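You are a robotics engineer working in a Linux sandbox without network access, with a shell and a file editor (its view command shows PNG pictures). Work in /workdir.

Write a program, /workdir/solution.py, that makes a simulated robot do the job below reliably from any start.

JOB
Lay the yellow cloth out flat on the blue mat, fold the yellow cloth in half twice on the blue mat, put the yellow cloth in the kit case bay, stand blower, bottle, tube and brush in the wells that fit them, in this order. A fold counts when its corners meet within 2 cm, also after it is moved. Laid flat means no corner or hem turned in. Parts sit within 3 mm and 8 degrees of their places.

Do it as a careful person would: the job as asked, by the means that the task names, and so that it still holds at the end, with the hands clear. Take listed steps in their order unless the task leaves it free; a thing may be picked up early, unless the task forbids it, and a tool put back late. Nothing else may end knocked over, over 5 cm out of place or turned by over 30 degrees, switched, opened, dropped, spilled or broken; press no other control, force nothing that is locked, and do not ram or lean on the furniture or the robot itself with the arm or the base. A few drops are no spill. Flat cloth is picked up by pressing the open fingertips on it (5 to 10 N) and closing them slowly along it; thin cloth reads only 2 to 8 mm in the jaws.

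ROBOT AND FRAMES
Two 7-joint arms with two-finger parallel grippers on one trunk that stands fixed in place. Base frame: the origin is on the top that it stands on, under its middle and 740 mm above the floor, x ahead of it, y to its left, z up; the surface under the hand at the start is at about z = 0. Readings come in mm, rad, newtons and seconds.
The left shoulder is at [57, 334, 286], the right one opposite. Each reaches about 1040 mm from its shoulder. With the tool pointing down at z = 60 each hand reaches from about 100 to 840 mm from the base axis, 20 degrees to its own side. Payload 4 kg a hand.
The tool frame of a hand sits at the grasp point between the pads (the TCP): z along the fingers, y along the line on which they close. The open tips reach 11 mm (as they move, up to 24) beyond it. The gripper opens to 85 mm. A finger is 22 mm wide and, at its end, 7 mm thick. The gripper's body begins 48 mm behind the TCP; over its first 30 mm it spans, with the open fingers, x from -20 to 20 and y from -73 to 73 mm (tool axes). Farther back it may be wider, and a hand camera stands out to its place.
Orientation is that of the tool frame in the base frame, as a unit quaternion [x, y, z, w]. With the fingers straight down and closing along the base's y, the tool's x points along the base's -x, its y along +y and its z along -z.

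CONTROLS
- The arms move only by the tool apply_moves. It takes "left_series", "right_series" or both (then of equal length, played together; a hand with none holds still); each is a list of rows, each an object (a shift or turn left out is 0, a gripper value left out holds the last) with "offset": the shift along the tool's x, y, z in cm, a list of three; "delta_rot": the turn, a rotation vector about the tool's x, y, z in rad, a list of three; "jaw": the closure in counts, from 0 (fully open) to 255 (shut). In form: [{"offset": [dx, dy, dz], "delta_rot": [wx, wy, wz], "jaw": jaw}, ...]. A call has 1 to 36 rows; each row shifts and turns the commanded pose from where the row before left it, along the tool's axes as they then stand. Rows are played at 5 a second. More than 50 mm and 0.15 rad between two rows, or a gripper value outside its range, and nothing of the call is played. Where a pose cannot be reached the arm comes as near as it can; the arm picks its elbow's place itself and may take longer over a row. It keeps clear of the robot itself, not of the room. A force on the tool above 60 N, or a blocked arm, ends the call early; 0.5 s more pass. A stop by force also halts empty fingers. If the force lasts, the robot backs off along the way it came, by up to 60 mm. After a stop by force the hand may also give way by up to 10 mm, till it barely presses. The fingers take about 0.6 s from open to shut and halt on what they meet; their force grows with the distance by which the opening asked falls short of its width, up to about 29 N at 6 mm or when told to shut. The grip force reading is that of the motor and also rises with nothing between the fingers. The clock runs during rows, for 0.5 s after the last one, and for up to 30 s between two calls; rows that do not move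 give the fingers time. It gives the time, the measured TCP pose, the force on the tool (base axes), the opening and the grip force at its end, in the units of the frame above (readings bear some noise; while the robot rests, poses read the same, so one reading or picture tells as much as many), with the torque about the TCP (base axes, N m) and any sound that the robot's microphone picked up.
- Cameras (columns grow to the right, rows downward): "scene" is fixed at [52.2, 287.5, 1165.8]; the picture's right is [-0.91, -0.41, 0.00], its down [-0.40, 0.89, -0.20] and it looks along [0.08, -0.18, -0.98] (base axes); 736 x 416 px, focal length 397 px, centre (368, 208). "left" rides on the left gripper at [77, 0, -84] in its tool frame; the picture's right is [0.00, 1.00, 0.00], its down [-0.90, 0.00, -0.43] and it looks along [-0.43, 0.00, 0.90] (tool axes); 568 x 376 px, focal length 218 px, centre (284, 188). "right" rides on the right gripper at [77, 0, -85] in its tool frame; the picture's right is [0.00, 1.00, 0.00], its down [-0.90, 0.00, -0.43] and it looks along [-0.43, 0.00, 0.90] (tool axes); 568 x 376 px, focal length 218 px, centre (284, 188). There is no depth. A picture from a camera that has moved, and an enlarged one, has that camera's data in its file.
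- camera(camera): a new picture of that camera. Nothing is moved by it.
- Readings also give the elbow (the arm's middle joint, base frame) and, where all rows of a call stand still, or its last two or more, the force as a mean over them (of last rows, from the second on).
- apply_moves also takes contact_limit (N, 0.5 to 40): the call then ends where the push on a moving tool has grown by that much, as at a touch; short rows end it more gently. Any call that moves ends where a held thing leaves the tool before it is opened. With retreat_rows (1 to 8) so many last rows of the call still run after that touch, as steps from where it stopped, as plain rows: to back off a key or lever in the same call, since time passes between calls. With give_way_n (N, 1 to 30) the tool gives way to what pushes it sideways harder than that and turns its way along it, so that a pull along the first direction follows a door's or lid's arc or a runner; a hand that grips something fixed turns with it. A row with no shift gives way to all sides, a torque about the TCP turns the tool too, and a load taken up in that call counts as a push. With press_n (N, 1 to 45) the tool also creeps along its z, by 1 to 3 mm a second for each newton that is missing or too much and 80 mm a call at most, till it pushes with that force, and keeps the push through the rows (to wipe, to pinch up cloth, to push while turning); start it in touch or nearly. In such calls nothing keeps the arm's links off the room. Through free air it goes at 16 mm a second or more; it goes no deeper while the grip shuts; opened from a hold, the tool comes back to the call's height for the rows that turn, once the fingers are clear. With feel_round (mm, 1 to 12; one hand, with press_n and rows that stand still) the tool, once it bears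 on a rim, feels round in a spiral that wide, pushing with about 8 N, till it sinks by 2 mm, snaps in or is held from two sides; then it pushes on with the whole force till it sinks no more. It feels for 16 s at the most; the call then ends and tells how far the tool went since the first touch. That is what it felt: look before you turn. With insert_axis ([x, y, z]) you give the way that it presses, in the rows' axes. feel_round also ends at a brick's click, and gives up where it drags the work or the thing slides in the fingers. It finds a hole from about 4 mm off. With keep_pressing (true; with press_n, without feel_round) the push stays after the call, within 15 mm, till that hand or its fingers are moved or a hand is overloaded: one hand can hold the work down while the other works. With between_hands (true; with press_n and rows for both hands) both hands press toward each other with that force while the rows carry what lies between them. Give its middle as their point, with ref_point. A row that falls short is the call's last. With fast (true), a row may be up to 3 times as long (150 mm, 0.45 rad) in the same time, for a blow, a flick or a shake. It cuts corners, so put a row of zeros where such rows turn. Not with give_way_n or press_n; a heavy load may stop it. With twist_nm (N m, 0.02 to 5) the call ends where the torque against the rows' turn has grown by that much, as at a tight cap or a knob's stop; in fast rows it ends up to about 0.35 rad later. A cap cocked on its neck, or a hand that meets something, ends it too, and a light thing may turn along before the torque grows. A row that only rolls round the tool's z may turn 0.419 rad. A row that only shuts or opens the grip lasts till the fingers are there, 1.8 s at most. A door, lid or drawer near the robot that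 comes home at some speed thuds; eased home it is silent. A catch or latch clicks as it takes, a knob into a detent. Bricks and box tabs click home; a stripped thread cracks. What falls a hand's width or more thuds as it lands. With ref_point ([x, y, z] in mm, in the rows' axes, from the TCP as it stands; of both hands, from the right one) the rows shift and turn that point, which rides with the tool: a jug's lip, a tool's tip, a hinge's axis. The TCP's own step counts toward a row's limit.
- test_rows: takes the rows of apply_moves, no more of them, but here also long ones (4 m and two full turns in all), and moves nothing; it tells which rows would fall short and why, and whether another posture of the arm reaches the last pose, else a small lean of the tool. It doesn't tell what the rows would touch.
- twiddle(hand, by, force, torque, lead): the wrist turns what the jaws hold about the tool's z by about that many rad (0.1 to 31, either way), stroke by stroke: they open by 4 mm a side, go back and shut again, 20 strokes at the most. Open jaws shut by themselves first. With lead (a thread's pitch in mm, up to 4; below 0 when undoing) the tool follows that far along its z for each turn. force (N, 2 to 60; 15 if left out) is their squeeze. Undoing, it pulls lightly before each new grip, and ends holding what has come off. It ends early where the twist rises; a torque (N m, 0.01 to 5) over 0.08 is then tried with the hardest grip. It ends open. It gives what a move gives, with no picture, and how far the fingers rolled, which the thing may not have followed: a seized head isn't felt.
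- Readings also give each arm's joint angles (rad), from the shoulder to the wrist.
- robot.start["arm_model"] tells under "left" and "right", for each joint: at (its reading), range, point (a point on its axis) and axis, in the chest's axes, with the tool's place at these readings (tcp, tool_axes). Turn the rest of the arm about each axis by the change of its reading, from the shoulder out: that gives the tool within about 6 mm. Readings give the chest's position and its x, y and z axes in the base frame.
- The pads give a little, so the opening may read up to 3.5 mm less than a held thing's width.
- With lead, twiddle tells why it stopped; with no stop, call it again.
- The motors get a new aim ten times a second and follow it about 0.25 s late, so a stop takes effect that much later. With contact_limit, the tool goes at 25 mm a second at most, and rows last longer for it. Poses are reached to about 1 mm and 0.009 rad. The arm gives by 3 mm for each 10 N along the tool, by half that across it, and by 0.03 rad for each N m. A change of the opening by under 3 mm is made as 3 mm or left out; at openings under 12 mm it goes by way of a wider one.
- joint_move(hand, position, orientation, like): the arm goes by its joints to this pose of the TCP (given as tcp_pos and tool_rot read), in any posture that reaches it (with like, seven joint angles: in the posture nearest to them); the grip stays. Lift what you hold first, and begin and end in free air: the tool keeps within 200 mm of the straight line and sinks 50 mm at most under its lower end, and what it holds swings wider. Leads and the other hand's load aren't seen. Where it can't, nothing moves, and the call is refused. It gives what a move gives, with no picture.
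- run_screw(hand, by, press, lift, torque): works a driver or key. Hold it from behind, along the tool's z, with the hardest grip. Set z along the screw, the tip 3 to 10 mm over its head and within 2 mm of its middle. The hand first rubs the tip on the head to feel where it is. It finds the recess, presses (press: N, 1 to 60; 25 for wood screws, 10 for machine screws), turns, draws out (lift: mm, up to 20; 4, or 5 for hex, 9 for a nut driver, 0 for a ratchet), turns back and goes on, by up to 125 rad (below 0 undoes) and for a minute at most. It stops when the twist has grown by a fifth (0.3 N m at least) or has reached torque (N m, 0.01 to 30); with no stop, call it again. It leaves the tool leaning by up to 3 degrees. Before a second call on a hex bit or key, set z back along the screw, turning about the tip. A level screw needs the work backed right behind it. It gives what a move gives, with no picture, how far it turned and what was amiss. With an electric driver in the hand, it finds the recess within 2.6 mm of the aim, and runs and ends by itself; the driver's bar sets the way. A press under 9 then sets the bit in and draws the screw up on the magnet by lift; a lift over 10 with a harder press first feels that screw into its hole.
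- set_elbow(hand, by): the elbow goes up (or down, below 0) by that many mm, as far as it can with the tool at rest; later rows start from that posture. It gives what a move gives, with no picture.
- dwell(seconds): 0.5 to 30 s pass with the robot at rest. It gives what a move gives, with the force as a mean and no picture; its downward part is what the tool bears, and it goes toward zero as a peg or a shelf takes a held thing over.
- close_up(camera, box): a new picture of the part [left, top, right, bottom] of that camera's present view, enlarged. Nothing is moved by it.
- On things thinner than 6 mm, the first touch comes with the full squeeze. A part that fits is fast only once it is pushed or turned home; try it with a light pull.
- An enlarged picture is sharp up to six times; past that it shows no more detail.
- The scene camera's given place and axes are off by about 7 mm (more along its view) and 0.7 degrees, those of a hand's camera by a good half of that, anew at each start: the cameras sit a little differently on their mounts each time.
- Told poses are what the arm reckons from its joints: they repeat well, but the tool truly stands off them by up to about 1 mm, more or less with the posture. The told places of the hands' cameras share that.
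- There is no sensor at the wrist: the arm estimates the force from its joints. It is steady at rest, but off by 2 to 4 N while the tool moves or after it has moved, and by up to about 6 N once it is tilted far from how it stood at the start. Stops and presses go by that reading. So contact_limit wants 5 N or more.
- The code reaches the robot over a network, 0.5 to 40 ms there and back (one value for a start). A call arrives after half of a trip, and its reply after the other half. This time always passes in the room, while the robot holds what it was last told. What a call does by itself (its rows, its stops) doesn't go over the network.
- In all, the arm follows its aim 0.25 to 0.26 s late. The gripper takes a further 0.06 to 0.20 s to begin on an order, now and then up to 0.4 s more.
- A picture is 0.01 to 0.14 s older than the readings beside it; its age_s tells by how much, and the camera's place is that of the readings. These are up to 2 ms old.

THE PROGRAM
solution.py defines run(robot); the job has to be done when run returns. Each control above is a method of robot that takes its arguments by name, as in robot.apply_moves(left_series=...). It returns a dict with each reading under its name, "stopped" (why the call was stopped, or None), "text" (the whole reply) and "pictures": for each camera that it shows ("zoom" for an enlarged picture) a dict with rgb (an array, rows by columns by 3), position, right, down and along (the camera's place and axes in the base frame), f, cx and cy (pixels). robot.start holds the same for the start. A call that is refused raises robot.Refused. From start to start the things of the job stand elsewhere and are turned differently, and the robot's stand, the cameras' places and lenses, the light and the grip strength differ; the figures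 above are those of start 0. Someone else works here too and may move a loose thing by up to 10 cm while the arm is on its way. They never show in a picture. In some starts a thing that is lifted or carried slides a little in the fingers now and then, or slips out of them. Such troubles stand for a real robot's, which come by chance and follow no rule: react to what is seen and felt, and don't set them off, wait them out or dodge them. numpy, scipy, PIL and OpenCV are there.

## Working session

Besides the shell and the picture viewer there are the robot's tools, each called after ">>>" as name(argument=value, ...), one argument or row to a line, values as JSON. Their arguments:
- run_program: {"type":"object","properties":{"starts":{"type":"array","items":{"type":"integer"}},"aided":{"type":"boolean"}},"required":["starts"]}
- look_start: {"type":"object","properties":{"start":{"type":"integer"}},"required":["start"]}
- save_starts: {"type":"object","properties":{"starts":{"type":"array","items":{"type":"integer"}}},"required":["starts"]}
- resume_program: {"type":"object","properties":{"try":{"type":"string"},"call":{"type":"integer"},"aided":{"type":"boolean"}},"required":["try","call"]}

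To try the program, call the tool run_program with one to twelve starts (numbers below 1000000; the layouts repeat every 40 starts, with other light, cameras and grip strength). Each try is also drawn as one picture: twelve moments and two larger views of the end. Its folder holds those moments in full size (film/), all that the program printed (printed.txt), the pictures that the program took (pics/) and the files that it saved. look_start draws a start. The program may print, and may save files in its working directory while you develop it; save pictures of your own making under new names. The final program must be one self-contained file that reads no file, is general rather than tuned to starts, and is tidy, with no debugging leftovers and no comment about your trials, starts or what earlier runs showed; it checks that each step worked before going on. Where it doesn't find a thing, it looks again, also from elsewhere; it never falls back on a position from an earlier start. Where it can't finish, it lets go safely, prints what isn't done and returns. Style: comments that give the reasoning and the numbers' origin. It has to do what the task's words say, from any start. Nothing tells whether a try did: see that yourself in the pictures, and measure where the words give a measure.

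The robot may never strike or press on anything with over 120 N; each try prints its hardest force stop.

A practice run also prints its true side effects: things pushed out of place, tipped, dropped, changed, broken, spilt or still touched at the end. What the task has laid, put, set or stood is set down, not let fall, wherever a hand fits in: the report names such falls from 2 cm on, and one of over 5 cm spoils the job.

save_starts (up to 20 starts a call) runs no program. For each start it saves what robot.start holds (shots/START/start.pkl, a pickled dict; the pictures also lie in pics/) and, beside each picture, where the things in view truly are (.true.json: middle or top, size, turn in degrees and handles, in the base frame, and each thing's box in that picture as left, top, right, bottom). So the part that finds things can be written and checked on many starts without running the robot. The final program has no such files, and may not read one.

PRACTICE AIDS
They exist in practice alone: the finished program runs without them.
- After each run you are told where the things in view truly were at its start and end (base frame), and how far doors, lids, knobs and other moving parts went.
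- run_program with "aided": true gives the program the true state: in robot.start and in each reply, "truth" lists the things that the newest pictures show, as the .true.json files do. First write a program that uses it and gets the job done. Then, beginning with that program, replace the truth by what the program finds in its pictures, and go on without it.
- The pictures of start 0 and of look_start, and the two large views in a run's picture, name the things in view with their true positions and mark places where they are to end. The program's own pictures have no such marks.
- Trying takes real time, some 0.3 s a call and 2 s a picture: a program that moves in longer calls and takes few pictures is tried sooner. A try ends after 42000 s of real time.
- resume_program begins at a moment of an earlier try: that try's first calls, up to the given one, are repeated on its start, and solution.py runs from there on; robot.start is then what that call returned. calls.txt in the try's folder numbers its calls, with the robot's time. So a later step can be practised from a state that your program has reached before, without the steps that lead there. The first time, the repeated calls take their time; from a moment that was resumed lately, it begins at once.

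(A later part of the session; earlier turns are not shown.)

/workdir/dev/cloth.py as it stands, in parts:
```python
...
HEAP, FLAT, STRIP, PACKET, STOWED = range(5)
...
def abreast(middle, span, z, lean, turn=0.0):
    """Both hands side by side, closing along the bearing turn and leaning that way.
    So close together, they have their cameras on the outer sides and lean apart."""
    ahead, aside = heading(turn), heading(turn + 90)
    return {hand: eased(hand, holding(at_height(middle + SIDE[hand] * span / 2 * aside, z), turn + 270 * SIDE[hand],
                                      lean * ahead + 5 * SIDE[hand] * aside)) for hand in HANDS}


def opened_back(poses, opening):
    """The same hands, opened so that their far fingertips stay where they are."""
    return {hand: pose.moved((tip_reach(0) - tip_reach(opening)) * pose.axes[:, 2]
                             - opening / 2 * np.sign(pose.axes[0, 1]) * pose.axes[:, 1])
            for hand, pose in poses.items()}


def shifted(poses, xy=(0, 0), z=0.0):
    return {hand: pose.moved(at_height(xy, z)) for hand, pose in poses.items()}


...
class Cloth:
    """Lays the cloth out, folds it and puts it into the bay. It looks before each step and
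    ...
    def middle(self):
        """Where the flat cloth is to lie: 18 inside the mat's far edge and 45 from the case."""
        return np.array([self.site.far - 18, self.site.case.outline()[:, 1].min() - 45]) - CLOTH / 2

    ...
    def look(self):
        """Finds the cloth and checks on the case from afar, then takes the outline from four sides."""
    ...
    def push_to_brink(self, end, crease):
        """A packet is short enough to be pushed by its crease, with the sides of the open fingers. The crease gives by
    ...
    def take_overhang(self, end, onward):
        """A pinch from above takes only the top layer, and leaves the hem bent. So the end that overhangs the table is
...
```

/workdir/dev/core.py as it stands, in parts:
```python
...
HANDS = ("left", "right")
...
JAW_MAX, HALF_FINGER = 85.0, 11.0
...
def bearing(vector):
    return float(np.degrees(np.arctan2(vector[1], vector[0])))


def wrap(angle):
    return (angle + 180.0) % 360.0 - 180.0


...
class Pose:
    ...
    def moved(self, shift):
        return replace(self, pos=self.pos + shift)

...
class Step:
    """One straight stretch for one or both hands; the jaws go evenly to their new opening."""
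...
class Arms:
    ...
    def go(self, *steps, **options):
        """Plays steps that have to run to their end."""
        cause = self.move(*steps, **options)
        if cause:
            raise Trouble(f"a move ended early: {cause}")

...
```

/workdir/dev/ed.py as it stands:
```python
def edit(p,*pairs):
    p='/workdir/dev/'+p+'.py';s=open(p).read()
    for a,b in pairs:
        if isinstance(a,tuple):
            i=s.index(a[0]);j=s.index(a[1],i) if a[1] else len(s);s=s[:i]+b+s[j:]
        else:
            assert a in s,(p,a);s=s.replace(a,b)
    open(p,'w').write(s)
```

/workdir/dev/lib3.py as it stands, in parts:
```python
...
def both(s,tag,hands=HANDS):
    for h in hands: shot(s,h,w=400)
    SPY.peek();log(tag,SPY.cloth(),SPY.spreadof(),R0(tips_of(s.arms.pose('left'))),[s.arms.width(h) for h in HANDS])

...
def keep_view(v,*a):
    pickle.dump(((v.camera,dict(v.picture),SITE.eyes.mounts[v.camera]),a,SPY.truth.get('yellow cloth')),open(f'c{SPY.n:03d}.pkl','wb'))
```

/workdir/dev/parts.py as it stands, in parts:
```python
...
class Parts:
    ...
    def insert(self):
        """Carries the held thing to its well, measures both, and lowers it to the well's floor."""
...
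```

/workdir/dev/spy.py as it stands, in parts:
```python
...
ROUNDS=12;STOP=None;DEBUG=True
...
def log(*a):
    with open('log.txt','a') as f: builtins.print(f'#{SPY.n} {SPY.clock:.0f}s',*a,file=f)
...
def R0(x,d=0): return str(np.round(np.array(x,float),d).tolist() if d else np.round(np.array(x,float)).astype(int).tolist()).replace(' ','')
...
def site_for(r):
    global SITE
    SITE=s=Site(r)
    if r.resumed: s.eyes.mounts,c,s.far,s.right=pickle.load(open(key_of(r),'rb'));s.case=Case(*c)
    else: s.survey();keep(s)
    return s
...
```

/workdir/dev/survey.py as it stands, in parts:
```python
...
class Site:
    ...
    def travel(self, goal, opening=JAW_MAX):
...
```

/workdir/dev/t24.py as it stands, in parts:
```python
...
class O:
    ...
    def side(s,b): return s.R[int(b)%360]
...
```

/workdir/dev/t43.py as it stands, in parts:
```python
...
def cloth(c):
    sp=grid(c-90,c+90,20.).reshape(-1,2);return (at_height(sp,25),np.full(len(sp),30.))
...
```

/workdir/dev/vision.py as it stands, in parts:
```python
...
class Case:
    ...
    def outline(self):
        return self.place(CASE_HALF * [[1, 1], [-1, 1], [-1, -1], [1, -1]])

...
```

```bash
cd /workdir; for d in runs/061_* runs/060_*; do awk -v d=$d '/ STAGE 2/{f=1} / STAGE [0134]/{f=0} f&&/ ready /{r=$4} f&&/corner (left|right)/&&!r{c=c" "$5} f&&/ shut /{print d,c,r,"shut",$4,$(NF-1),$NF; f=0;c="";r=""}' $d/log.txt; done | sed 's/runs.//' | cut -c1-190; cat dev/e31.py; sed -n 310,345p runs/061_start46/calls.txt | cut -c1-100
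```

```text
061_start41  [553,70] [550,-83] [[236,-80,1],[241,-82,5],[550,-83,13],[548,-82,7]] shut [[241,-78,1],[246,-80,5],[550,-84,20],[547,-83,13]] [2.3, 2.8]
061_start42  [499,73] [504,-84] [[503,-82,0],[501,-79,-3],[186,-76,1],[192,-80,2]] shut [[503,-81,26],[500,-78,21],[197,-84,1],[204,-88,2]] [2.0, 2.0]
061_start43  [549,74] [550,-74] [[248,-86,5],[243,-88,9],[547,-77,16],[544,-71,14]] shut [[254,-90,5],[250,-93,9],[554,-76,25],[551,-74,20]] [2.0, 2.0]
061_start44  [550,70] [553,-83] [[239,-82,4],[549,-81,-1],[553,-79,-1],[239,-79,1]] shut [[247,-88,4],[548,-81,18],[550,-79,19],[246,-85,1]] [2.3, 2.3]
061_start45  [504,69] [505,-82] [[501,-77,-8],[497,-80,-7],[192,-80,14],[190,-79,3]] shut [[500,-75,17],[498,-72,13],[206,-83,13],[202,-80,3]] [2.0, 2.5]
061_start46  [552,88] [561,-65] [[563,-58,-4],[558,-60,-2],[246,-78,5],[248,-81,7]] shut [[557,-57,30],[555,-58,24],[256,-76,5],[258,-79,7]] [2.9, 2.4]
061_start47  [504,70] [507,-86] [[188,-80,11],[501,-81,1],[505,-79,-3],[194,-74,10]] shut [[199,-83,12],[500,-81,19],[502,-78,22],[205,-77,11]] [2.5, 2.5]
061_start48  [552,73] [552,-81] [[237,-73,4],[551,-75,2],[552,-80,10],[240,-78,3]] shut [[250,-78,4],[551,-72,20],[553,-80,26],[254,-83,3]] [2.0, 2.0]
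061_start49  [554,70] [554,-83] [[236,-80,1],[239,-79,1],[554,-77,-3],[550,-82,1]] shut [[248,-82,1],[250,-80,1],[551,-76,22],[550,-81,21]] [2.3, 2.0]
061_start50  [553,73] [554,-83] [[239,-79,1],[550,-79,7],[550,-81,8],[240,-81,4]] shut [[249,-83,1],[550,-79,19],[551,-80,22],[251,-85,4]] [1.9, 1.9]
061_start51  [555,72] [557,-81] [[557,-74,-1],[241,-81,7],[242,-83,7],[553,-78,6]] shut [[553,-74,24],[253,-81,9],[254,-83,8],[552,-80,24]] [2.1, 2.1]
061_start52  [550,72] [552,-81] [[552,-83,2],[550,-79,0],[233,-78,1],[240,-80,1]] shut [[551,-81,22],[550,-78,17],[241,-82,1],[249,-83,1]] [2.0, 3.5]
060_start100  [557,78] [562,-81] [[246,-79,6],[250,-77,4],[562,-72,-11],[555,-74,-6]] shut [[263,-89,6],[267,-87,4],[547,-71,13],[556,-73,29]] [2.0, 2.4]
060_start140  [554,75] [554,-81] [[240,-80,1],[556,-79,-3],[553,-82,-1],[242,-82,1]] shut [[248,-81,1],[552,-77,23],[553,-80,26],[251,-83,1]] [2.3, 2.3]
060_start16  [555,75] [556,-81] [[240,-77,7],[242,-79,13],[552,-79,5],[555,-79,-2]] shut [[251,-80,7],[254,-82,13],[553,-77,22],[553,-77,22]] [2.0, 2.4]
060_start17  [554,78] [557,-74] [[241,-77,4],[244,-75,1],[556,-72,-8],[550,-71,5]] shut [[250,-81,4],[253,-79,2],[553,-71,23],[549,-71,18]] [2.4, 1.9]
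060_start20  [553,76] [554,-78] [[552,-76,4],[551,-78,1],[236,-76,4],[241,-78,3]] shut [[553,-74,26],[551,-77,21],[248,-80,4],[254,-82,3]] [2.0, 2.0]
060_start23  [554,79] [556,-79] [[555,-76,-4],[238,-77,1],[243,-78,8],[555,-76,2]] shut [[552,-76,22],[249,-78,1],[256,-80,9],[554,-74,25]] [2.3, 2.0]
060_start66  [557,85] [569,-60] [[249,-76,1],[559,-54,0],[569,-50,-3],[257,-81,3]] shut [[263,-61,1],[553,-53,26],[550,-46,22],[271,-66,3]] [2.4, 2.4]
060_start80  [550,86] [556,-69] [[245,-72,9],[237,-70,11],[550,-70,-2],[556,-58,-2]] shut [[252,-76,8],[242,-72,11],[547,-69,14],[552,-58,23]] [2.3, 2.3]
@guarded
def run(r):
    global STOP,ROUNDS
    V=variant();s=site_for(r);c=Cloth(s);c.stage=V.get('stage',0);ROUNDS=5
    STOP=lambda c:c.stage==0
    c.finish()
310 428.8 s apply_moves
311 428.8 s close_up
312 428.9 s close_up
313 429.0 s test_rows
314 433.5 s apply_moves
315 436.8 s apply_moves
316 436.8 s camera
317 436.9 s camera
318 436.9 s test_rows
319 441.8 s apply_moves
320 441.8 s camera
321 441.8 s camera
322 445.8 s joint_move
323 445.8 s test_rows
324 448.6 s apply_moves
325 448.6 s close_up
326 448.6 s close_up
327 448.6 s test_rows
328 450.5 s apply_moves
329 450.5 s close_up
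330 450.6 s close_up
331 453.2 s joint_move
332 453.2 s test_rows
333 460.0 s apply_moves
334 460.0 s test_rows
335 460.0 s close_up
336 460.0 s close_up
337 460.0 s camera
338 460.1 s camera
339 460.2 s camera
340 465.9 s apply_moves
341 465.9 s camera
342 473.7 s apply_moves
343 478.0 s apply_moves
344 478.0 s camera
345 481.1 s apply_moves
```

```bash
cd /workdir; cat dev/outline.py; cat dev/survey.py
```

```text
# ---------------------------------------------------------------- the cloth's outline

CLOTH = 310.0  # its side, measured when it lies flat


@dataclass(frozen=True, eq=False)
class Edge:
    """A straight stretch of the outline, with the cloth on its left."""
    start: np.ndarray
    end: np.ndarray

    @property
    def length(self):
        return float(np.linalg.norm(self.end - self.start))

    @property
    def along(self):
        return unit(self.end - self.start)

    @property
    def inward(self):
        return left_of(self.along)

    @property
    def middle(self):
        return (self.start + self.end) / 2


@dataclass(frozen=True, eq=False)
class Corner:
    """Where two straight stretches meet; gap is how far the outline stays short of that point."""
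    tip: np.ndarray
    before: Edge
    after: Edge
    gap: float

    @property
    def angle(self):
        return 180.0 - wrap(bearing(self.after.along) - bearing(self.before.along))

    @property
    def inward(self):
        return unit(self.after.along - self.before.along)


def fit_line(points):
    middle = points.mean(axis=0)
    along = np.linalg.svd(points - middle, full_matrices=False)[2][0]
    return middle, along * np.sign(along @ (points[-1] - points[0]))


def meeting(first, second):
    """Where two lines, each a point and a direction, cross."""
    (p, u), (q, v) = first, second
    return p + u * ((q - p) @ left_of(v)) / (u @ left_of(v) or 1e-9)


def largest_patch(cover):
    """The largest patch of a plan with 1 mm cells, and its border: anticlockwise, a point each mm."""
    labels, count = ndimage.label(ndimage.binary_opening(cover > 0.5))
    areas = np.bincount(labels.ravel())[1:]
    if count == 0 or areas.max() < 1500:
        raise Trouble("the yellow cloth wasn't found")
    mask = ndimage.binary_fill_holes(labels == 1 + np.argmax(areas))
    contours, _ = cv2.findContours(mask.astype(np.uint8), cv2.RETR_EXTERNAL, cv2.CHAIN_APPROX_NONE)
    line = ndimage.gaussian_filter1d(max(contours, key=len)[:, 0, ::-1].astype(float), 1.5, axis=0, mode="wrap")
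    if cv2.contourArea(line.astype(np.float32), oriented=True) < 0:
        line = line[::-1]
    line = np.vstack([line, line[:1]])
    way = np.concatenate([[0], np.cumsum(np.linalg.norm(np.diff(line, axis=0), axis=1))])
    return mask, np.column_stack([np.interp(np.arange(0, way[-1], 1.0), way, line[:, axis]) for axis in (0, 1)])


def bends_of(line):
    """How far a border turns outward at each point, between the 12 mm before and the 12 mm after."""
    back, ahead = line - np.roll(line, 12, axis=0), np.roll(line, -12, axis=0) - line
    return wrap(np.degrees(np.arctan2(ahead[:, 1], ahead[:, 0]) - np.arctan2(back[:, 1], back[:, 0])))


def sharp_bends(line):
    bend = bends_of(line)
    return np.flatnonzero((bend > 35) & (bend == ndimage.maximum_filter1d(bend, 21, mode="wrap")))


class Outline:
    """The cloth's footprint. Raised folds seem to cover more than they do, each view in another
    direction, so a spot counts only if all views that show it are yellow there."""

    def __init__(self, views, low, high, z=1.0):
        points = at_height(grid(low, high, 1.0), z)
        seen = np.array([view.shows(points) & view.clear_of_hand(points) for view in views])
        yellow = np.array([view.sample(view.colours["yellow"], points) for view in views])
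        self.mask, line = largest_patch(np.where(seen, yellow, 1.0).min(axis=0) * seen.any(axis=0))
        self.views, self.low, self.z, self.area = views, np.array(low, float), z, float(self.mask.sum())
        self.line, self.middle = self.low + line, self.low + np.argwhere(self.mask).mean(axis=0)

    def covers(self, xy):
        cells = np.round(np.asarray(xy) - self.low).astype(int)
        inside = np.all((cells >= 0) & (cells < self.mask.shape), axis=-1)
        cells = np.clip(cells, 0, np.array(self.mask.shape) - 1)
        return inside & self.mask[cells[..., 0], cells[..., 1]]

    def run_from(self, index, way, play=1.0):
        """The outline from a tip on, forward (way 1) or back (-1), for as long as it is straight."""
        points = self.line[(index + way * np.arange(5, 340)) % len(self.line)]
        for count in range(16, len(points), 4):
            middle, along = fit_line(points[:count])
            if np.abs((points[:count] - middle) @ left_of(along)).max() > play * (1.5 + 0.015 * count):
                return points[:max(count - int(9 * play), 12)]
        return points

    def rim(self, point, inward):
        """How far inward of this point the cloth begins, over the width of a finger."""
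        depths = np.arange(-14, 15)
        spots = point + np.arange(-8, 9, 4)[:, None, None] * left_of(inward) + depths[:, None] * inward
        return float(np.median(depths[0] - 0.5 + np.sum(~self.covers(spots), axis=1)))

    @cached_property
    def corners(self):
        """The outline's sharp outward bends."""
        corners = []
        for index in sharp_bends(self.line):
            runs = [self.run_from(index, way) for way in (-1, 1)]
            # Near the tip an edge is followed more closely than by the line through all of it.
            before, after = (fit_line(run[:40]) for run in runs)
            if abs(before[1] @ left_of(after[1])) > 0.3:
                tip = meeting(before, after)
                corners.append(Corner(tip, Edge(runs[0][-1], tip), Edge(tip, runs[1][-1]),
                                      float(np.linalg.norm(self.line - tip, axis=1).min())))
        return corners

    def stray(self, edge):
        """How far the outline strays from a straight edge."""
        return cdist(np.linspace(edge.start, edge.end, 40), self.line).min(axis=1).max()

    @property
    def square_corners(self):
        return [corner for corner in self.corners if abs(corner.angle - 90) < 20 and corner.gap < 7
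                and min(corner.before.length, corner.after.length) > 25]

    @cached_property
    def hems(self):
        """Whole sides of the cloth that lie free between two square corners, each with its flaws in mm."""
        hems = []
        for first, second in itertools.permutations(self.square_corners, 2):
            edge = Edge(first.tip, second.tip)
            if (abs(edge.length - CLOTH) < 25 and self.stray(edge) < 25
                    and min(first.after.along @ edge.along, second.before.along @ edge.along) > 0.93):
                hems.append((edge, abs(edge.length - CLOTH) + first.gap + second.gap
                             + (abs(first.angle - 90) + abs(second.angle - 90)) / 2))
        return hems

    @cached_property
    def hem_parts(self):
        """The fairly straight stretches that begin at a square corner."""
        parts = []
        for corner in self.square_corners:
            index = np.argmin(np.linalg.norm(self.line - corner.tip, axis=1))
            parts += [Edge(self.run_from(index, -1, 2)[-1], corner.tip), Edge(corner.tip, self.run_from(index, 1, 2)[-1])]
        return parts

    @cached_property
    def sides(self):
        """The four straight lines that fit the outline best, as edges in anticlockwise order."""
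        box = cv2.boxPoints(cv2.minAreaRect(self.line.astype(np.float32))).astype(float)
        box = box[np.argsort([bearing(point - self.middle) for point in box])]
        ends = [int(np.argmin(np.linalg.norm(self.line - point, axis=1))) for point in box]
        lines = []
        for first, last in zip(ends, np.roll(ends, -1)):
            count = (last - first) % len(self.line)
            lines.append(fit_line(np.roll(self.line, -first, axis=0)[count // 12:max(count - count // 12, 2)]))
        tips = [meeting(lines[i - 1], lines[i]) for i in range(4)]
        return [Edge(tips[i - 1], tips[i]) for i in range(4)]

    @property
    def tips(self):
        """The outline's outermost points toward where its sides meet."""
        return np.array([self.line[np.argmax(self.line @ (side.start - self.middle))] for side in self.sides])

    @property
    def side_pairs(self):
        """The lengths of the opposite sides."""
        return [(self.sides[first].length, self.sides[first + 2].length) for first in (0, 1)]

    @cached_property
    def ears(self):
        """Where two sides meet but the cloth's corner is turned in. The outline then stays far short of
        that point, or it has two bends of about 45 degrees; a corner that lies flat has one of 55 to 90."""
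        ears, bends = [], bends_of(self.line)
        for index, edge in enumerate(self.sides):
            gaps = np.linalg.norm(self.line - edge.start, axis=1)
            if gaps.min() > 12.5 or bends[gaps < gaps.min() + 14].max() < 54:
                ears.append(Corner(edge.start, self.sides[index - 1], edge, float(gaps.min())))
        return ears

    def side(self, outward):
        """The side that faces this way."""
        return min(self.sides, key=lambda edge: edge.inward @ heading(outward))

    def shift_in(self, view, point):
        """How far the cloth round this point has shifted in a new, closer view; None if it isn't there."""
        half, play = 30, 14
        near = grid(point - half, point + half + 0.5, 1.0)
        wide = at_height(grid(point - half - play, point + half + play + 0.5, 1.0), self.z)
        seen = (view.shows(wide) & view.clear_of_hand(wide, 0.08)).astype(np.float32)
        signs = seen * (2 * view.sample(view.colours["yellow"], wide) - 1)
        known = (2.0 * self.covers(near) - 1).astype(np.float32)
        agree = (cv2.matchTemplate(signs, known, cv2.TM_CCORR)
                 / np.maximum(cv2.matchTemplate(seen, np.ones_like(known), cv2.TM_CCORR), 0.4 * known.size))
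        shifts = grid((-play, -play), (play + 1, play + 1), 1.0)
        best = np.unravel_index(np.argmax(agree - 0.002 * np.linalg.norm(shifts, axis=-1)), agree.shape)
        log('shift', R0(shifts[best]), round(float(agree[best]), 2))
        return shifts[best] if agree[best] > 0.7 and np.abs(shifts[best]).max() < play else None
# ---------------------------------------------------------------- the survey


CRUISE = 190.0  # TCP height at which fingers and camera pass over the tallest thing, the blower (116)
# The mast's foot and the arms' bases, as stacks of balls.
POSTS = (np.array([(x, y, z) for x, y in ((0, 0), (60, 330), (60, -330)) for z in range(0, 200, 30)], float),
         np.repeat([68.0, 55.0, 55.0], 7))


class Site:
    """The robot with what it has learnt of the table: the case, the mat's edges and the cameras' corrections."""

    def __init__(self, robot):
        self.robot = robot
        self.arms = Arms(robot)
        self.eyes = Eyes(robot, self.arms)
        self.case, self.far, self.right = None, None, None
        self.things, self.stood = {}, []  # by name; the names of those that stand in their wells

    def others(self, but):
        return [POSTS] + [thing.balls for name, thing in self.things.items() if name != but]

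    def clearance(self, balls, but=None):
        """The least gap between these balls and the case's walls, the robot's posts and the things."""
        middles, radii = balls
        local = self.case.local(middles)
        outside = np.linalg.norm(np.maximum(np.abs(local) - CASE_HALF, 0), axis=1)
        inside = np.maximum(np.min(BAY_HALF - np.abs(local - BAY_MIDDLE), axis=1), 0)
        walls = np.hypot(outside + inside, np.maximum(middles[:, 2] - CASE_TOP, 0))
        return min(np.min(walls - radii), *(gap_between(balls, other) for other in self.others(but)))

    def over_case(self):
        """A pose from which the left camera has all wells in sight, ahead of its fingers."""
        return tilted([370, self.case.centre[1] + 125, 390], 90, 25)

    def follow_case(self, view):
        """Checks in a whole view that the case is where it was, and finds it anew if it isn't."""
        empty = [name for name in WELLS if name not in self.stood] or list(WELLS)[-1:]
        wells = measure_wells(view, self.case, empty)
        if len(wells) < min(len(empty), 2):
            case, match = match_case(view, self.case.turn + np.arange(-32, 33, 2))
            log('case anew', R0(case.centre), case.turn, round(match, 2))
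            if match > 0.45 and np.abs(case.outline() - self.case.outline()).max() > 6:
                self.move_case(fit_case(case, measure_wells(view, case, empty)))

    def move_case(self, case):
        self.case = case
        self.things.update({name: standing(name, case.well(name), CASE_FLOOR) for name in self.stood})

    def lookout(self, y, reaches):
        """Poses from which the cameras look down on the mat from either side of y. Each sees 420 mm
        toward the other and 60 the other way, where its fingers begin. From x = 380 on, the
        upper arms lean forward, away from where the first joint winds."""
        return {hand: tilted([x, y + 195 * SIDE[hand], 380], 70 * SIDE[hand], 25) for hand, x in zip(HANDS, reaches)}

    def way_to(self, goal, opening=JAW_MAX):
        """A way through the air to these poses on which the empty hands keep apart; None if there is none."""
        now = self.arms.aim
        goal = {**now, **goal}
        high = {hand: now[hand].raised(max(CRUISE - now[hand].pos[2], 0)) for hand in HANDS}
        over = {hand: goal[hand].raised(max(CRUISE - goal[hand].pos[2], 0)) for hand in HANDS}

        def apart(poses):
            between = (poses["left"].pos - poses["right"].pos) * [1, 1, 0]
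            shift = unit(between) * max(380 - np.linalg.norm(between), 0) / 2
            return {hand: poses[hand].moved(SIDE[hand] * shift) for hand in HANDS}

        # At the ends of this line, high over the table, each hand can turn any way.
        free = {hand: Pose([420, 230 * SIDE[hand], 330], high[hand].yaw) for hand in HANDS}
        detours = [[], [apart(over)], [apart(high)], [apart(high), apart(over)]]
        detours += [[apart(high), {**apart(high), hand: apart(over)[hand]}, apart(over)] for hand in HANDS]
        detours += [[free, {hand: replace(free[hand], yaw=over[hand].yaw) for hand in HANDS}]]
        widest = max(opening, *self.arms.jaw.values())
        least = min(4, hands_gap(high, widest) - 2, hands_gap(over, widest) - 2)
        for detour in detours:
            way = [high, *detour, over, goal]
            passed = [poses for first, last in zip(way, way[1:-1]) for poses in along_way(first, last)]
            if all(hands_gap(poses, widest) > least for poses in passed) and self.arms.can_follow(way):
                return way
        return None

    def unwind(self, limit):
        """Moves close by a shoulder wind that arm's first joint toward its stop. While it is unwound
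        the hand may sink by 50 mm, so it is first lifted."""
        wound = [hand for hand in HANDS if self.arms.winding(hand) > limit]
        low = {hand: pose.raised(CRUISE + 50 - pose.pos[2]) for hand, pose in self.arms.aim.items() if pose.pos[2] < CRUISE + 45}
        if wound and low:
            self.arms.move(Step(low), Step(rows=1))
        for hand in wound:
            self.arms.unwind(hand)

    def travel(self, goal, opening=JAW_MAX):
        for limit in (50, 12):
            self.unwind(limit)
            way = self.way_to(goal, opening)
            if way:
                self.arms.settle(Step(way[0]), *(Step(poses, dict.fromkeys(HANDS, opening)) for poses in way[1:]))
                return
        raise Trouble("no clear way was found for the hands")

    def withdraw(self):
        """Opens the jaws a little wider than they stand, and lifts the hands straight off the table."""
        self.arms.move(Step(jaws={hand: min(self.arms.width(hand) + 20, JAW_MAX) for hand in HANDS}, rows=4))
        self.arms.move(Step({hand: pose.raised(max(CRUISE - pose.pos[2], 0)) for hand, pose in self.arms.aim.items()}, speed=100))

    def find_case(self):
        for x, y in ((420, 60), (380, 160), (460, -40)):
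            self.travel({hand: tilted([x, y + 140 * SIDE[hand], 330], 30 * SIDE[hand], 25) for hand in HANDS})
            views = [self.eyes.look(camera) for camera in self.eyes.mounts]
            case, match = max((match_case(view) for view in views), key=lambda result: result[1])
            if match > 0.6:
                return case, views
        raise Trouble("the kit case wasn't found")

    def survey(self):
        """Sees the wells and the mat's edges with each hand turned several ways, which shows up the
        errors of its camera's mount: they turn with the hand, and the table doesn't."""
        case, views = self.find_case()
        strip = case.place(STRIP_MIDDLE)

        def over(dx, dy, z, yaw, tilt):
            return tilted(at_height(strip + [dx, dy], z), yaw, tilt)

        views += [self.eyes.look(camera, case.strip_box()) for camera in self.eyes.mounts]
        aside = tilted([430, strip[1] + 200, 400], 90, 25)
        for left, right, near in ((over(60, 60, 230, 75, 25), over(100, -520, 300, -100, 25), "left"),
                                  (over(50, 40, 300, 170, 12), over(100, -480, 300, -175, 15), "left"),
                                  (aside, over(20, -100, 190, -85, 30), "right"),
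                                  (aside, over(70, -100, 190, -25, 10), "right")):
            self.unwind(50)
            self.arms.settle(Step({"left": left, "right": right}))
            views += [self.eyes.look(near, case.strip_box()), self.eyes.look(near)]
            if near == "left":
                views.append(self.eyes.look("right"))
        self.case, self.far, self.right = calibrate(self.eyes, views, case)
```

```bash
cd /workdir; cp dev/cloth.py dev/cloth_v061.py; cat > dev/e32.py <<'EOF'
@guarded
def run(r):
    global STOP,ROUNDS
    s=site_for(r);c=Cloth(s);c.stage=3;c.tries=2
    def probe(tag):
        o=c.look();log('sides',R0([o.side(0).start,o.side(0).end]),SPY.cloth())
        y,span,depths=c.take_overhang(o.side(0),lambda span:[])
        for x,z,lean in((c.brink,16,30),(c.brink-2,30,26),(c.brink-5,50,20)):
            s.arms.go(Step(abreast((x,y),span,z,lean),speed=60),Step(rows=2))
            keep_view(s.eyes.look('right'),y,span,c.brink);keep_view(s.eyes.look('left'),y,span,c.brink)
            both(s,tag)
        under=lambda out,z,opening=JAW_MAX:opened_back(abreast((c.brink+out,y),span,z,30),opening)
        s.arms.go(Step(under(3.5,6,0),speed=40),Step(under(3,5,30),dict.fromkeys(HANDS,30),rows=3),Step(under(38,5,30),speed=40),Step(under(38,70,30)))
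        both(s,'back',[])
    probe('A')
    o=c.look();log('sides',R0([o.side(0).start,o.side(0).end]),SPY.cloth())
    c.push_to_brink(o.side(0),o.side(180))
    probe('B')
EOF
python3 - <<'EOF'
import sys;sys.path.insert(0,'/workdir/dev')
import os;os.chdir('/workdir/dev')
from ed import edit
edit('cloth',
("""        by, lie = self.brink + self.overhang + 3 * (self.tries - 1) - end.middle[0], wrap(bearing(crease.inward))
        last = lie - 2 * wrap(bearing(-end.inward))
""","""        lack, lie = self.brink + self.overhang - end.middle[0], wrap(bearing(crease.inward))
        by, last = lack + np.clip(0.7 * lack, 0, 3 * self.tries), lie - 2 * wrap(bearing(-end.inward) - 2)
"""),
("""        return min(end.start[0], end.end[0], end.middle[0] - 4) < self.brink + self.overhang / 2
""","""        \"\"\"The first crease holds the layers together on the left. On the right, the lowest may end 8 short of the outline.\"\"\"
        return min(end.start[0] - self.overhang + 4.5, end.end[0] - 8) < self.brink
"""),
("OVERHANG = {STRIP: 14.0, PACKET: 17.0}","OVERHANG = {STRIP: 14.5, PACKET: 18.0}"))
EOF
./mk core vision survey outline hang cloth parts spy lib3 e32
```

```text
(no output)
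```

>>> resume_program(
  try="061_start46",
  call=315,
  aided=true,
)

```text
start 46: the program ran to its end; ended at 529 s after 108 calls; force stops 0; side effects: none; picture: runs/062_start46/film.png
truly, at the start (base frame, mm): yellow cloth middle [315.0, 42.0, 19.0], its own corners [[336.0, -80.0, 13.0], [301.0, 7.0, 1.0], [380.0, 123.0, 1.0], [253.0, 9.0, 11.0]], 22% lying open; blue mat top [235.0, 60.0, 0.0], turned 90.0 degrees; kit case bay top [377.0, 360.0, 4.0], turned 90.0 degrees; air blower middle [221.0, -201.0, 58.0], turned -140.0 degrees; lens fluid bottle middle [385.0, -224.0, 40.0], turned -7.0 degrees; swab tube middle [321.0, -176.0, 40.0], turned 85.0 degrees; lens brush middle [290.0, -248.0, 37.0], turned 128.0 degrees; kit case middle [345.0, 360.0, 14.0], turned 90.0 degrees
truly, at the end (base frame, mm): yellow cloth middle [506.0, -15.0, -3.0], its own corners [[564.0, -98.0, -15.0], [565.0, -96.0, -17.0], [554.0, -97.0, -24.0], [551.0, -100.0, -24.0]], 22% lying open; blue mat top [235.0, 60.0, 0.0], turned 90.0 degrees; air blower middle [351.0, -309.0, 58.0], turned -80.0 degrees; lens fluid bottle middle [448.0, -276.0, 40.0], turned -7.0 degrees; swab tube middle [272.0, -293.0, 40.0], turned 114.0 degrees; lens brush middle [290.0, -248.0, 37.0], turned 128.0 degrees; kit case middle [345.0, 360.0, 14.0], turned 90.0 degrees
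truly, parts that move: brown shipping box lid flap turns from 90 (shut) to 0 (open) degrees: 0 at the start, 0 to 0 on the way, 0 at the end; brown shipping box lid turns from 90 (shut) to 0 (open) degrees: 0 at the start, 0 to 0 on the way, 0 at the end; brown shipping box left lid wing turns from 90 (shut) to 0 (open) degrees: 0 at the start, 0 to 0 on the way, 0 at the end
ok 529s stages  troubles 0
```

```bash
cd /workdir; cut -c1-200 runs/062_start46/log.txt | grep -v "look o"
```

```text
#8 443s unwind left 65
#17 452s sides [[550,-98],[559,60]] [[549,-90,9],[546,-92,9],[545,-91,1],[542,-96,1]] top 13 open 0.26
#17 452s unwind right 42
#22 461s corner left [557,64]
#23 461s corner right [548,-96]
#26 461s ready [[549,-90,9],[546,-92,9],[545,-91,1],[542,-96,1]] top 13 open 0.26 MISS1 6 MISS2 12 [527,49,77] [85.1, 85.1]
#28 467s shut [[550,-90,18],[548,-91,15],[546,-89,11],[545,-95,9]] top 28 open 0.25 MISS1 6 MISS2 11 [544,53,6] [2.9, 2.9]
#34 468s A [[546,-89,27],[545,-90,23],[543,-88,19],[542,-95,17]] top 37 open 0.24 MISS1 7 MISS2 12 [540,52,15] [2.9, 2.9]
#40 469s A [[544,-89,42],[543,-90,38],[541,-88,34],[540,-94,32]] top 51 open 0.24 MISS1 6 MISS2 12 [538,52,30] [2.9, 2.9]
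#46 471s A [[539,-89,62],[538,-90,58],[537,-88,54],[537,-95,52]] top 72 open 0.21 MISS1 7 MISS2 12 [535,52,50] [2.9, 2.9]
#48 475s back [[556,-91,6],[555,-93,5],[554,-91,-2],[552,-97,-2]] top 11 open 0.26 MISS1 6 MISS2 11 [563,53,75] [30.4, 30.4]
#60 486s sides [[557,-97],[563,60]] [[556,-91,6],[555,-93,5],[554,-91,-2],[552,-97,-2]] top 11 open 0.26
#65 494s pushed [[558,-91,5],[556,-92,4],[555,-90,-3],[553,-97,-3]] top 12 open 0.25 MISS1 7 MISS2 11 [386,-3,67] [83.5, 83.5]
#69 499s unwind left 55
#78 507s sides [[558,-98],[562,61]] [[558,-91,5],[556,-92,4],[555,-90,-3],[553,-97,-3]] top 12 open 0.25
#82 514s corner left [565,66]
#83 514s corner right [558,-97]
#86 514s ready [[558,-91,5],[556,-92,4],[555,-90,-3],[553,-97,-3]] top 12 open 0.25 MISS1 7 MISS2 11 [528,48,77] [83.5, 83.5]
#88 520s shut [[556,-91,28],[555,-92,27],[554,-91,23],[552,-95,19]] top 37 open 0.23 MISS1 6 MISS2 11 [544,54,6] [3.2, 3.2]
#94 521s B [[551,-90,38],[551,-91,36],[550,-90,33],[548,-94,29]] top 47 open 0.22 MISS1 6 MISS2 10 [539,53,16] [3.2, 3.2]
#100 523s B [[548,-90,52],[548,-91,51],[547,-89,47],[546,-93,43]] top 62 open 0.21 MISS1 6 MISS2 10 [537,53,30] [3.2, 3.2]
#106 524s B [[543,-90,73],[542,-90,71],[542,-89,68],[541,-93,64]] top 83 open 0.19 MISS1 6 MISS2 10 [535,53,49] [3.2, 3.2]
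#108 529s back [[564,-98,-15],[565,-96,-17],[554,-97,-24],[551,-100,-24]] top 10 open 0.22 MISS1 4 MISS2 16 [564,54,74] [30.1, 30.4]
```

View /workdir/runs/062_start46/side.png

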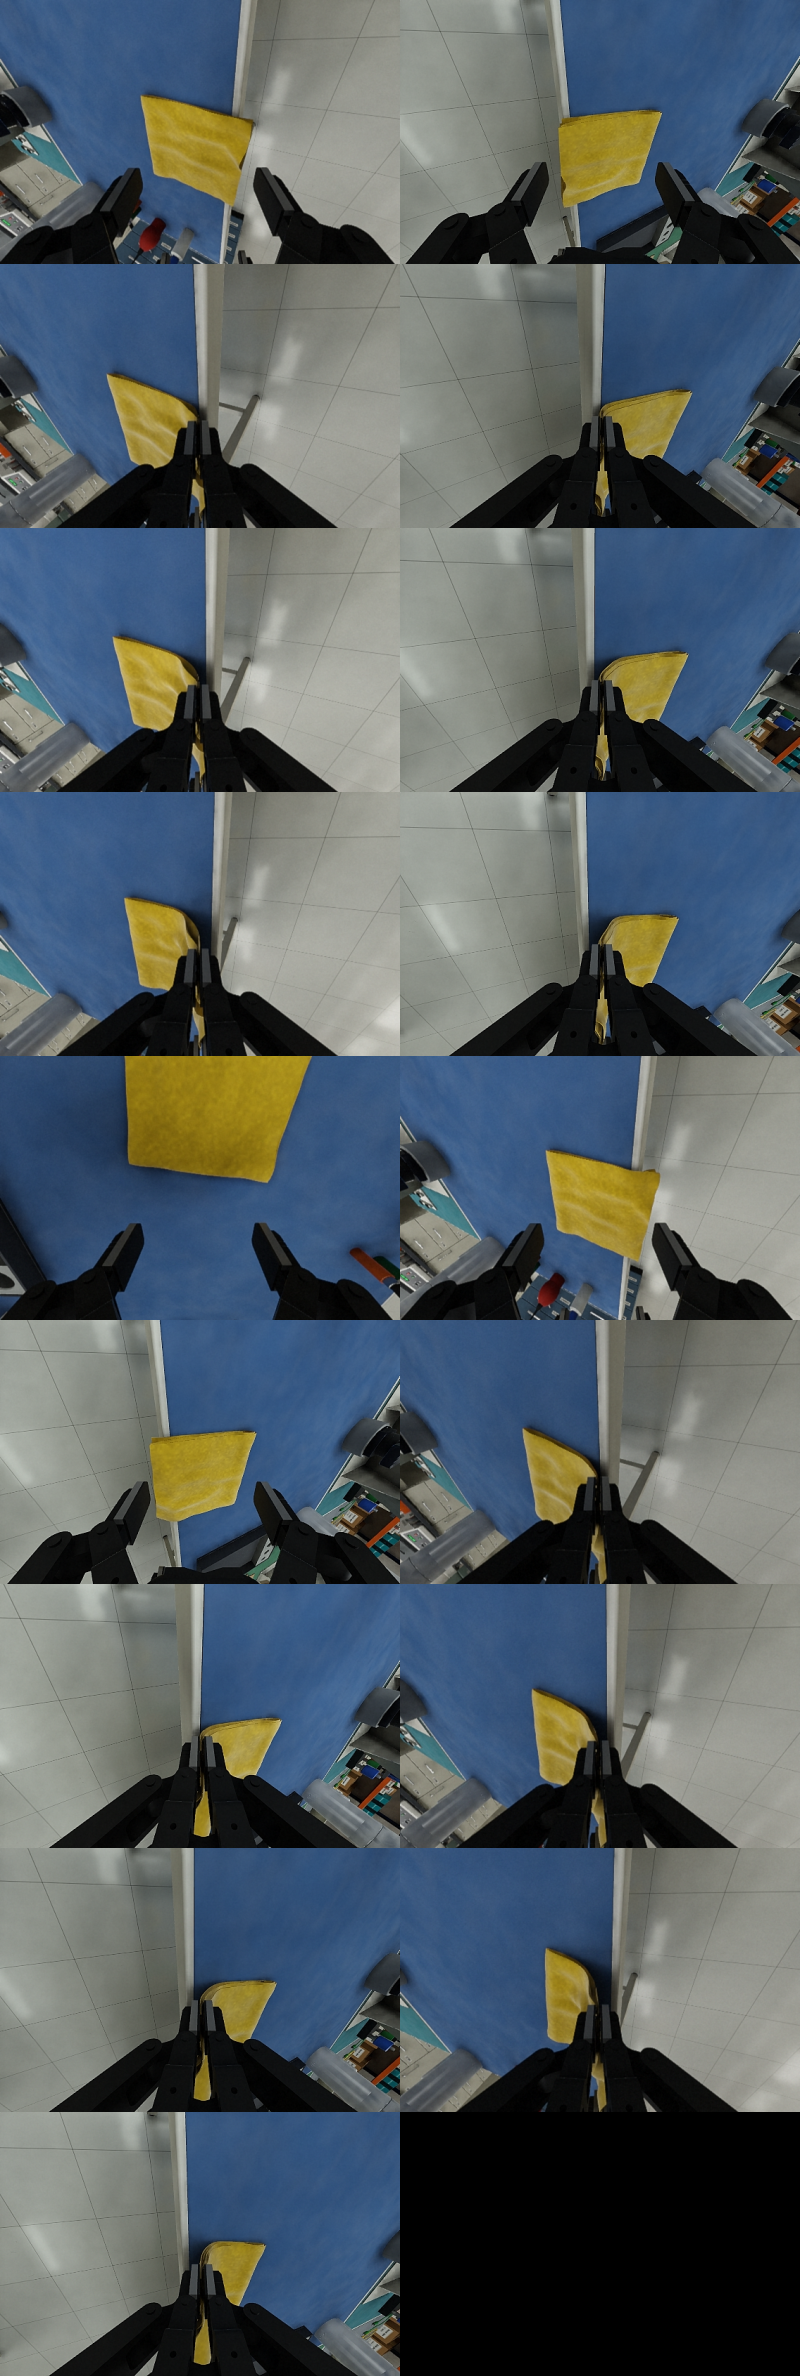

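```bash
cd /workdir; cat > dev/e33.py <<'EOF'
@guarded
def run(r):
    s=site_for(r);c=Cloth(s);c.stage=3;c.tries=2
    y,span=-16,138
    def under(out,z,opening=JAW_MAX):
        p=opened_back(abreast((c.brink+out,y),span,z,30),opening);p['right']=p['right'].moved([EXTRA,0,0]);return p
    EXTRA=2.5
    s.travel(under(32,70))
    shutting=[Step(under(3.5,6-min(o,18)/2,o),dict.fromkeys(HANDS,o)) for o in(70,55,42,30,23,18,13,8,4,0)]
    s.arms.go(Step(under(32,-26),speed=90),Step(under(7,-26),speed=40),Step(under(3.5,-3),speed=30),Step(rows=1),*shutting,Step(rows=2))
    span-=2
    for x,z,lean in((c.brink-2,30,26),(c.brink-5,50,20),(c.brink-15,75,15)):
        s.arms.go(Step(abreast((x,y),span,z,lean),speed=60),Step(rows=2))
        keep_view(s.eyes.look('right'),y,span,c.brink)
        both(s,'A',['right'])
    s.arms.go(Step(abreast((c.brink-5,y),span,30,26),speed=60),Step(abreast((c.brink-2,y),span,8,28),speed=40),Step(rows=1))
    both(s,'down',['right'])
    poses=opened_back(s.arms.aim,18)
    s.arms.go(Step(poses,dict.fromkeys(HANDS,18),rows=3),Step(rows=1),Step(shifted(poses,(30,0)),speed=35),Step(shifted(poses,(40,0),70)))
    both(s,'back',['right'])
EOF
./mk core vision survey outline hang cloth parts spy lib3 e33
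```

```text
(no output)
```

>>> resume_program(
  try="061_start46",
  call=315,
  aided=true,
)

```text
start 46: the program ran to its end; ended at 460 s after 25 calls; force stops 0; side effects: none; picture: runs/063_start46/film.png
truly, at the start (base frame, mm): yellow cloth middle [315.0, 42.0, 19.0], its own corners [[336.0, -80.0, 13.0], [301.0, 7.0, 1.0], [380.0, 123.0, 1.0], [253.0, 9.0, 11.0]], 22% lying open; blue mat top [235.0, 60.0, 0.0], turned 90.0 degrees; kit case bay top [377.0, 360.0, 4.0], turned 90.0 degrees; air blower middle [221.0, -201.0, 58.0], turned -140.0 degrees; lens fluid bottle middle [385.0, -224.0, 40.0], turned -7.0 degrees; swab tube middle [321.0, -176.0, 40.0], turned 85.0 degrees; lens brush middle [290.0, -248.0, 37.0], turned 128.0 degrees; kit case middle [345.0, 360.0, 14.0], turned 90.0 degrees
truly, at the end (base frame, mm): yellow cloth middle [498.0, -9.0, -1.0], its own corners [[557.0, -94.0, -7.0], [561.0, -92.0, -11.0], [548.0, -92.0, -23.0], [547.0, -87.0, -24.0]], 23% lying open; blue mat top [235.0, 60.0, 0.0], turned 90.0 degrees; air blower middle [351.0, -309.0, 58.0], turned -80.0 degrees; lens fluid bottle middle [448.0, -276.0, 40.0], turned -7.0 degrees; swab tube middle [272.0, -293.0, 40.0], turned 114.0 degrees; lens brush middle [290.0, -248.0, 37.0], turned 128.0 degrees; kit case middle [345.0, 360.0, 14.0], turned 90.0 degrees
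ok 460s stages  troubles 0
```

```bash
cd /workdir; cut -c1-200 runs/063_start46/log.txt | grep -v "look o"
```

```text
#11 452s A [[541,-91,37],[540,-91,34],[537,-90,29],[548,-94,6]] top 51 open 0.24 MISS1 26 MISS2 32 [539,52,30] [3.2, 1.9]
#15 454s A [[537,-91,57],[537,-91,55],[535,-90,49],[557,-91,17]] top 71 open 0.22 MISS1 39 MISS2 45 [536,53,50] [3.2, 1.9]
#19 455s A [[526,-91,81],[526,-91,79],[524,-90,73],[561,-51,-4]] top 97 open 0.19  MISS2 100 [525,52,75] [3.2, 1.9]
#22 458s down [[541,-91,15],[541,-91,14],[538,-90,8],[559,-84,-18]] top 31 open 0.22 MISS1 34 MISS2 38 [539,52,8] [3.2, 1.9]
#25 460s back [[557,-94,-7],[561,-92,-11],[548,-92,-23],[547,-87,-24]] top 10 open 0.23 MISS1 6 MISS2 21 [571,54,82] [18.4, 17.9]
```

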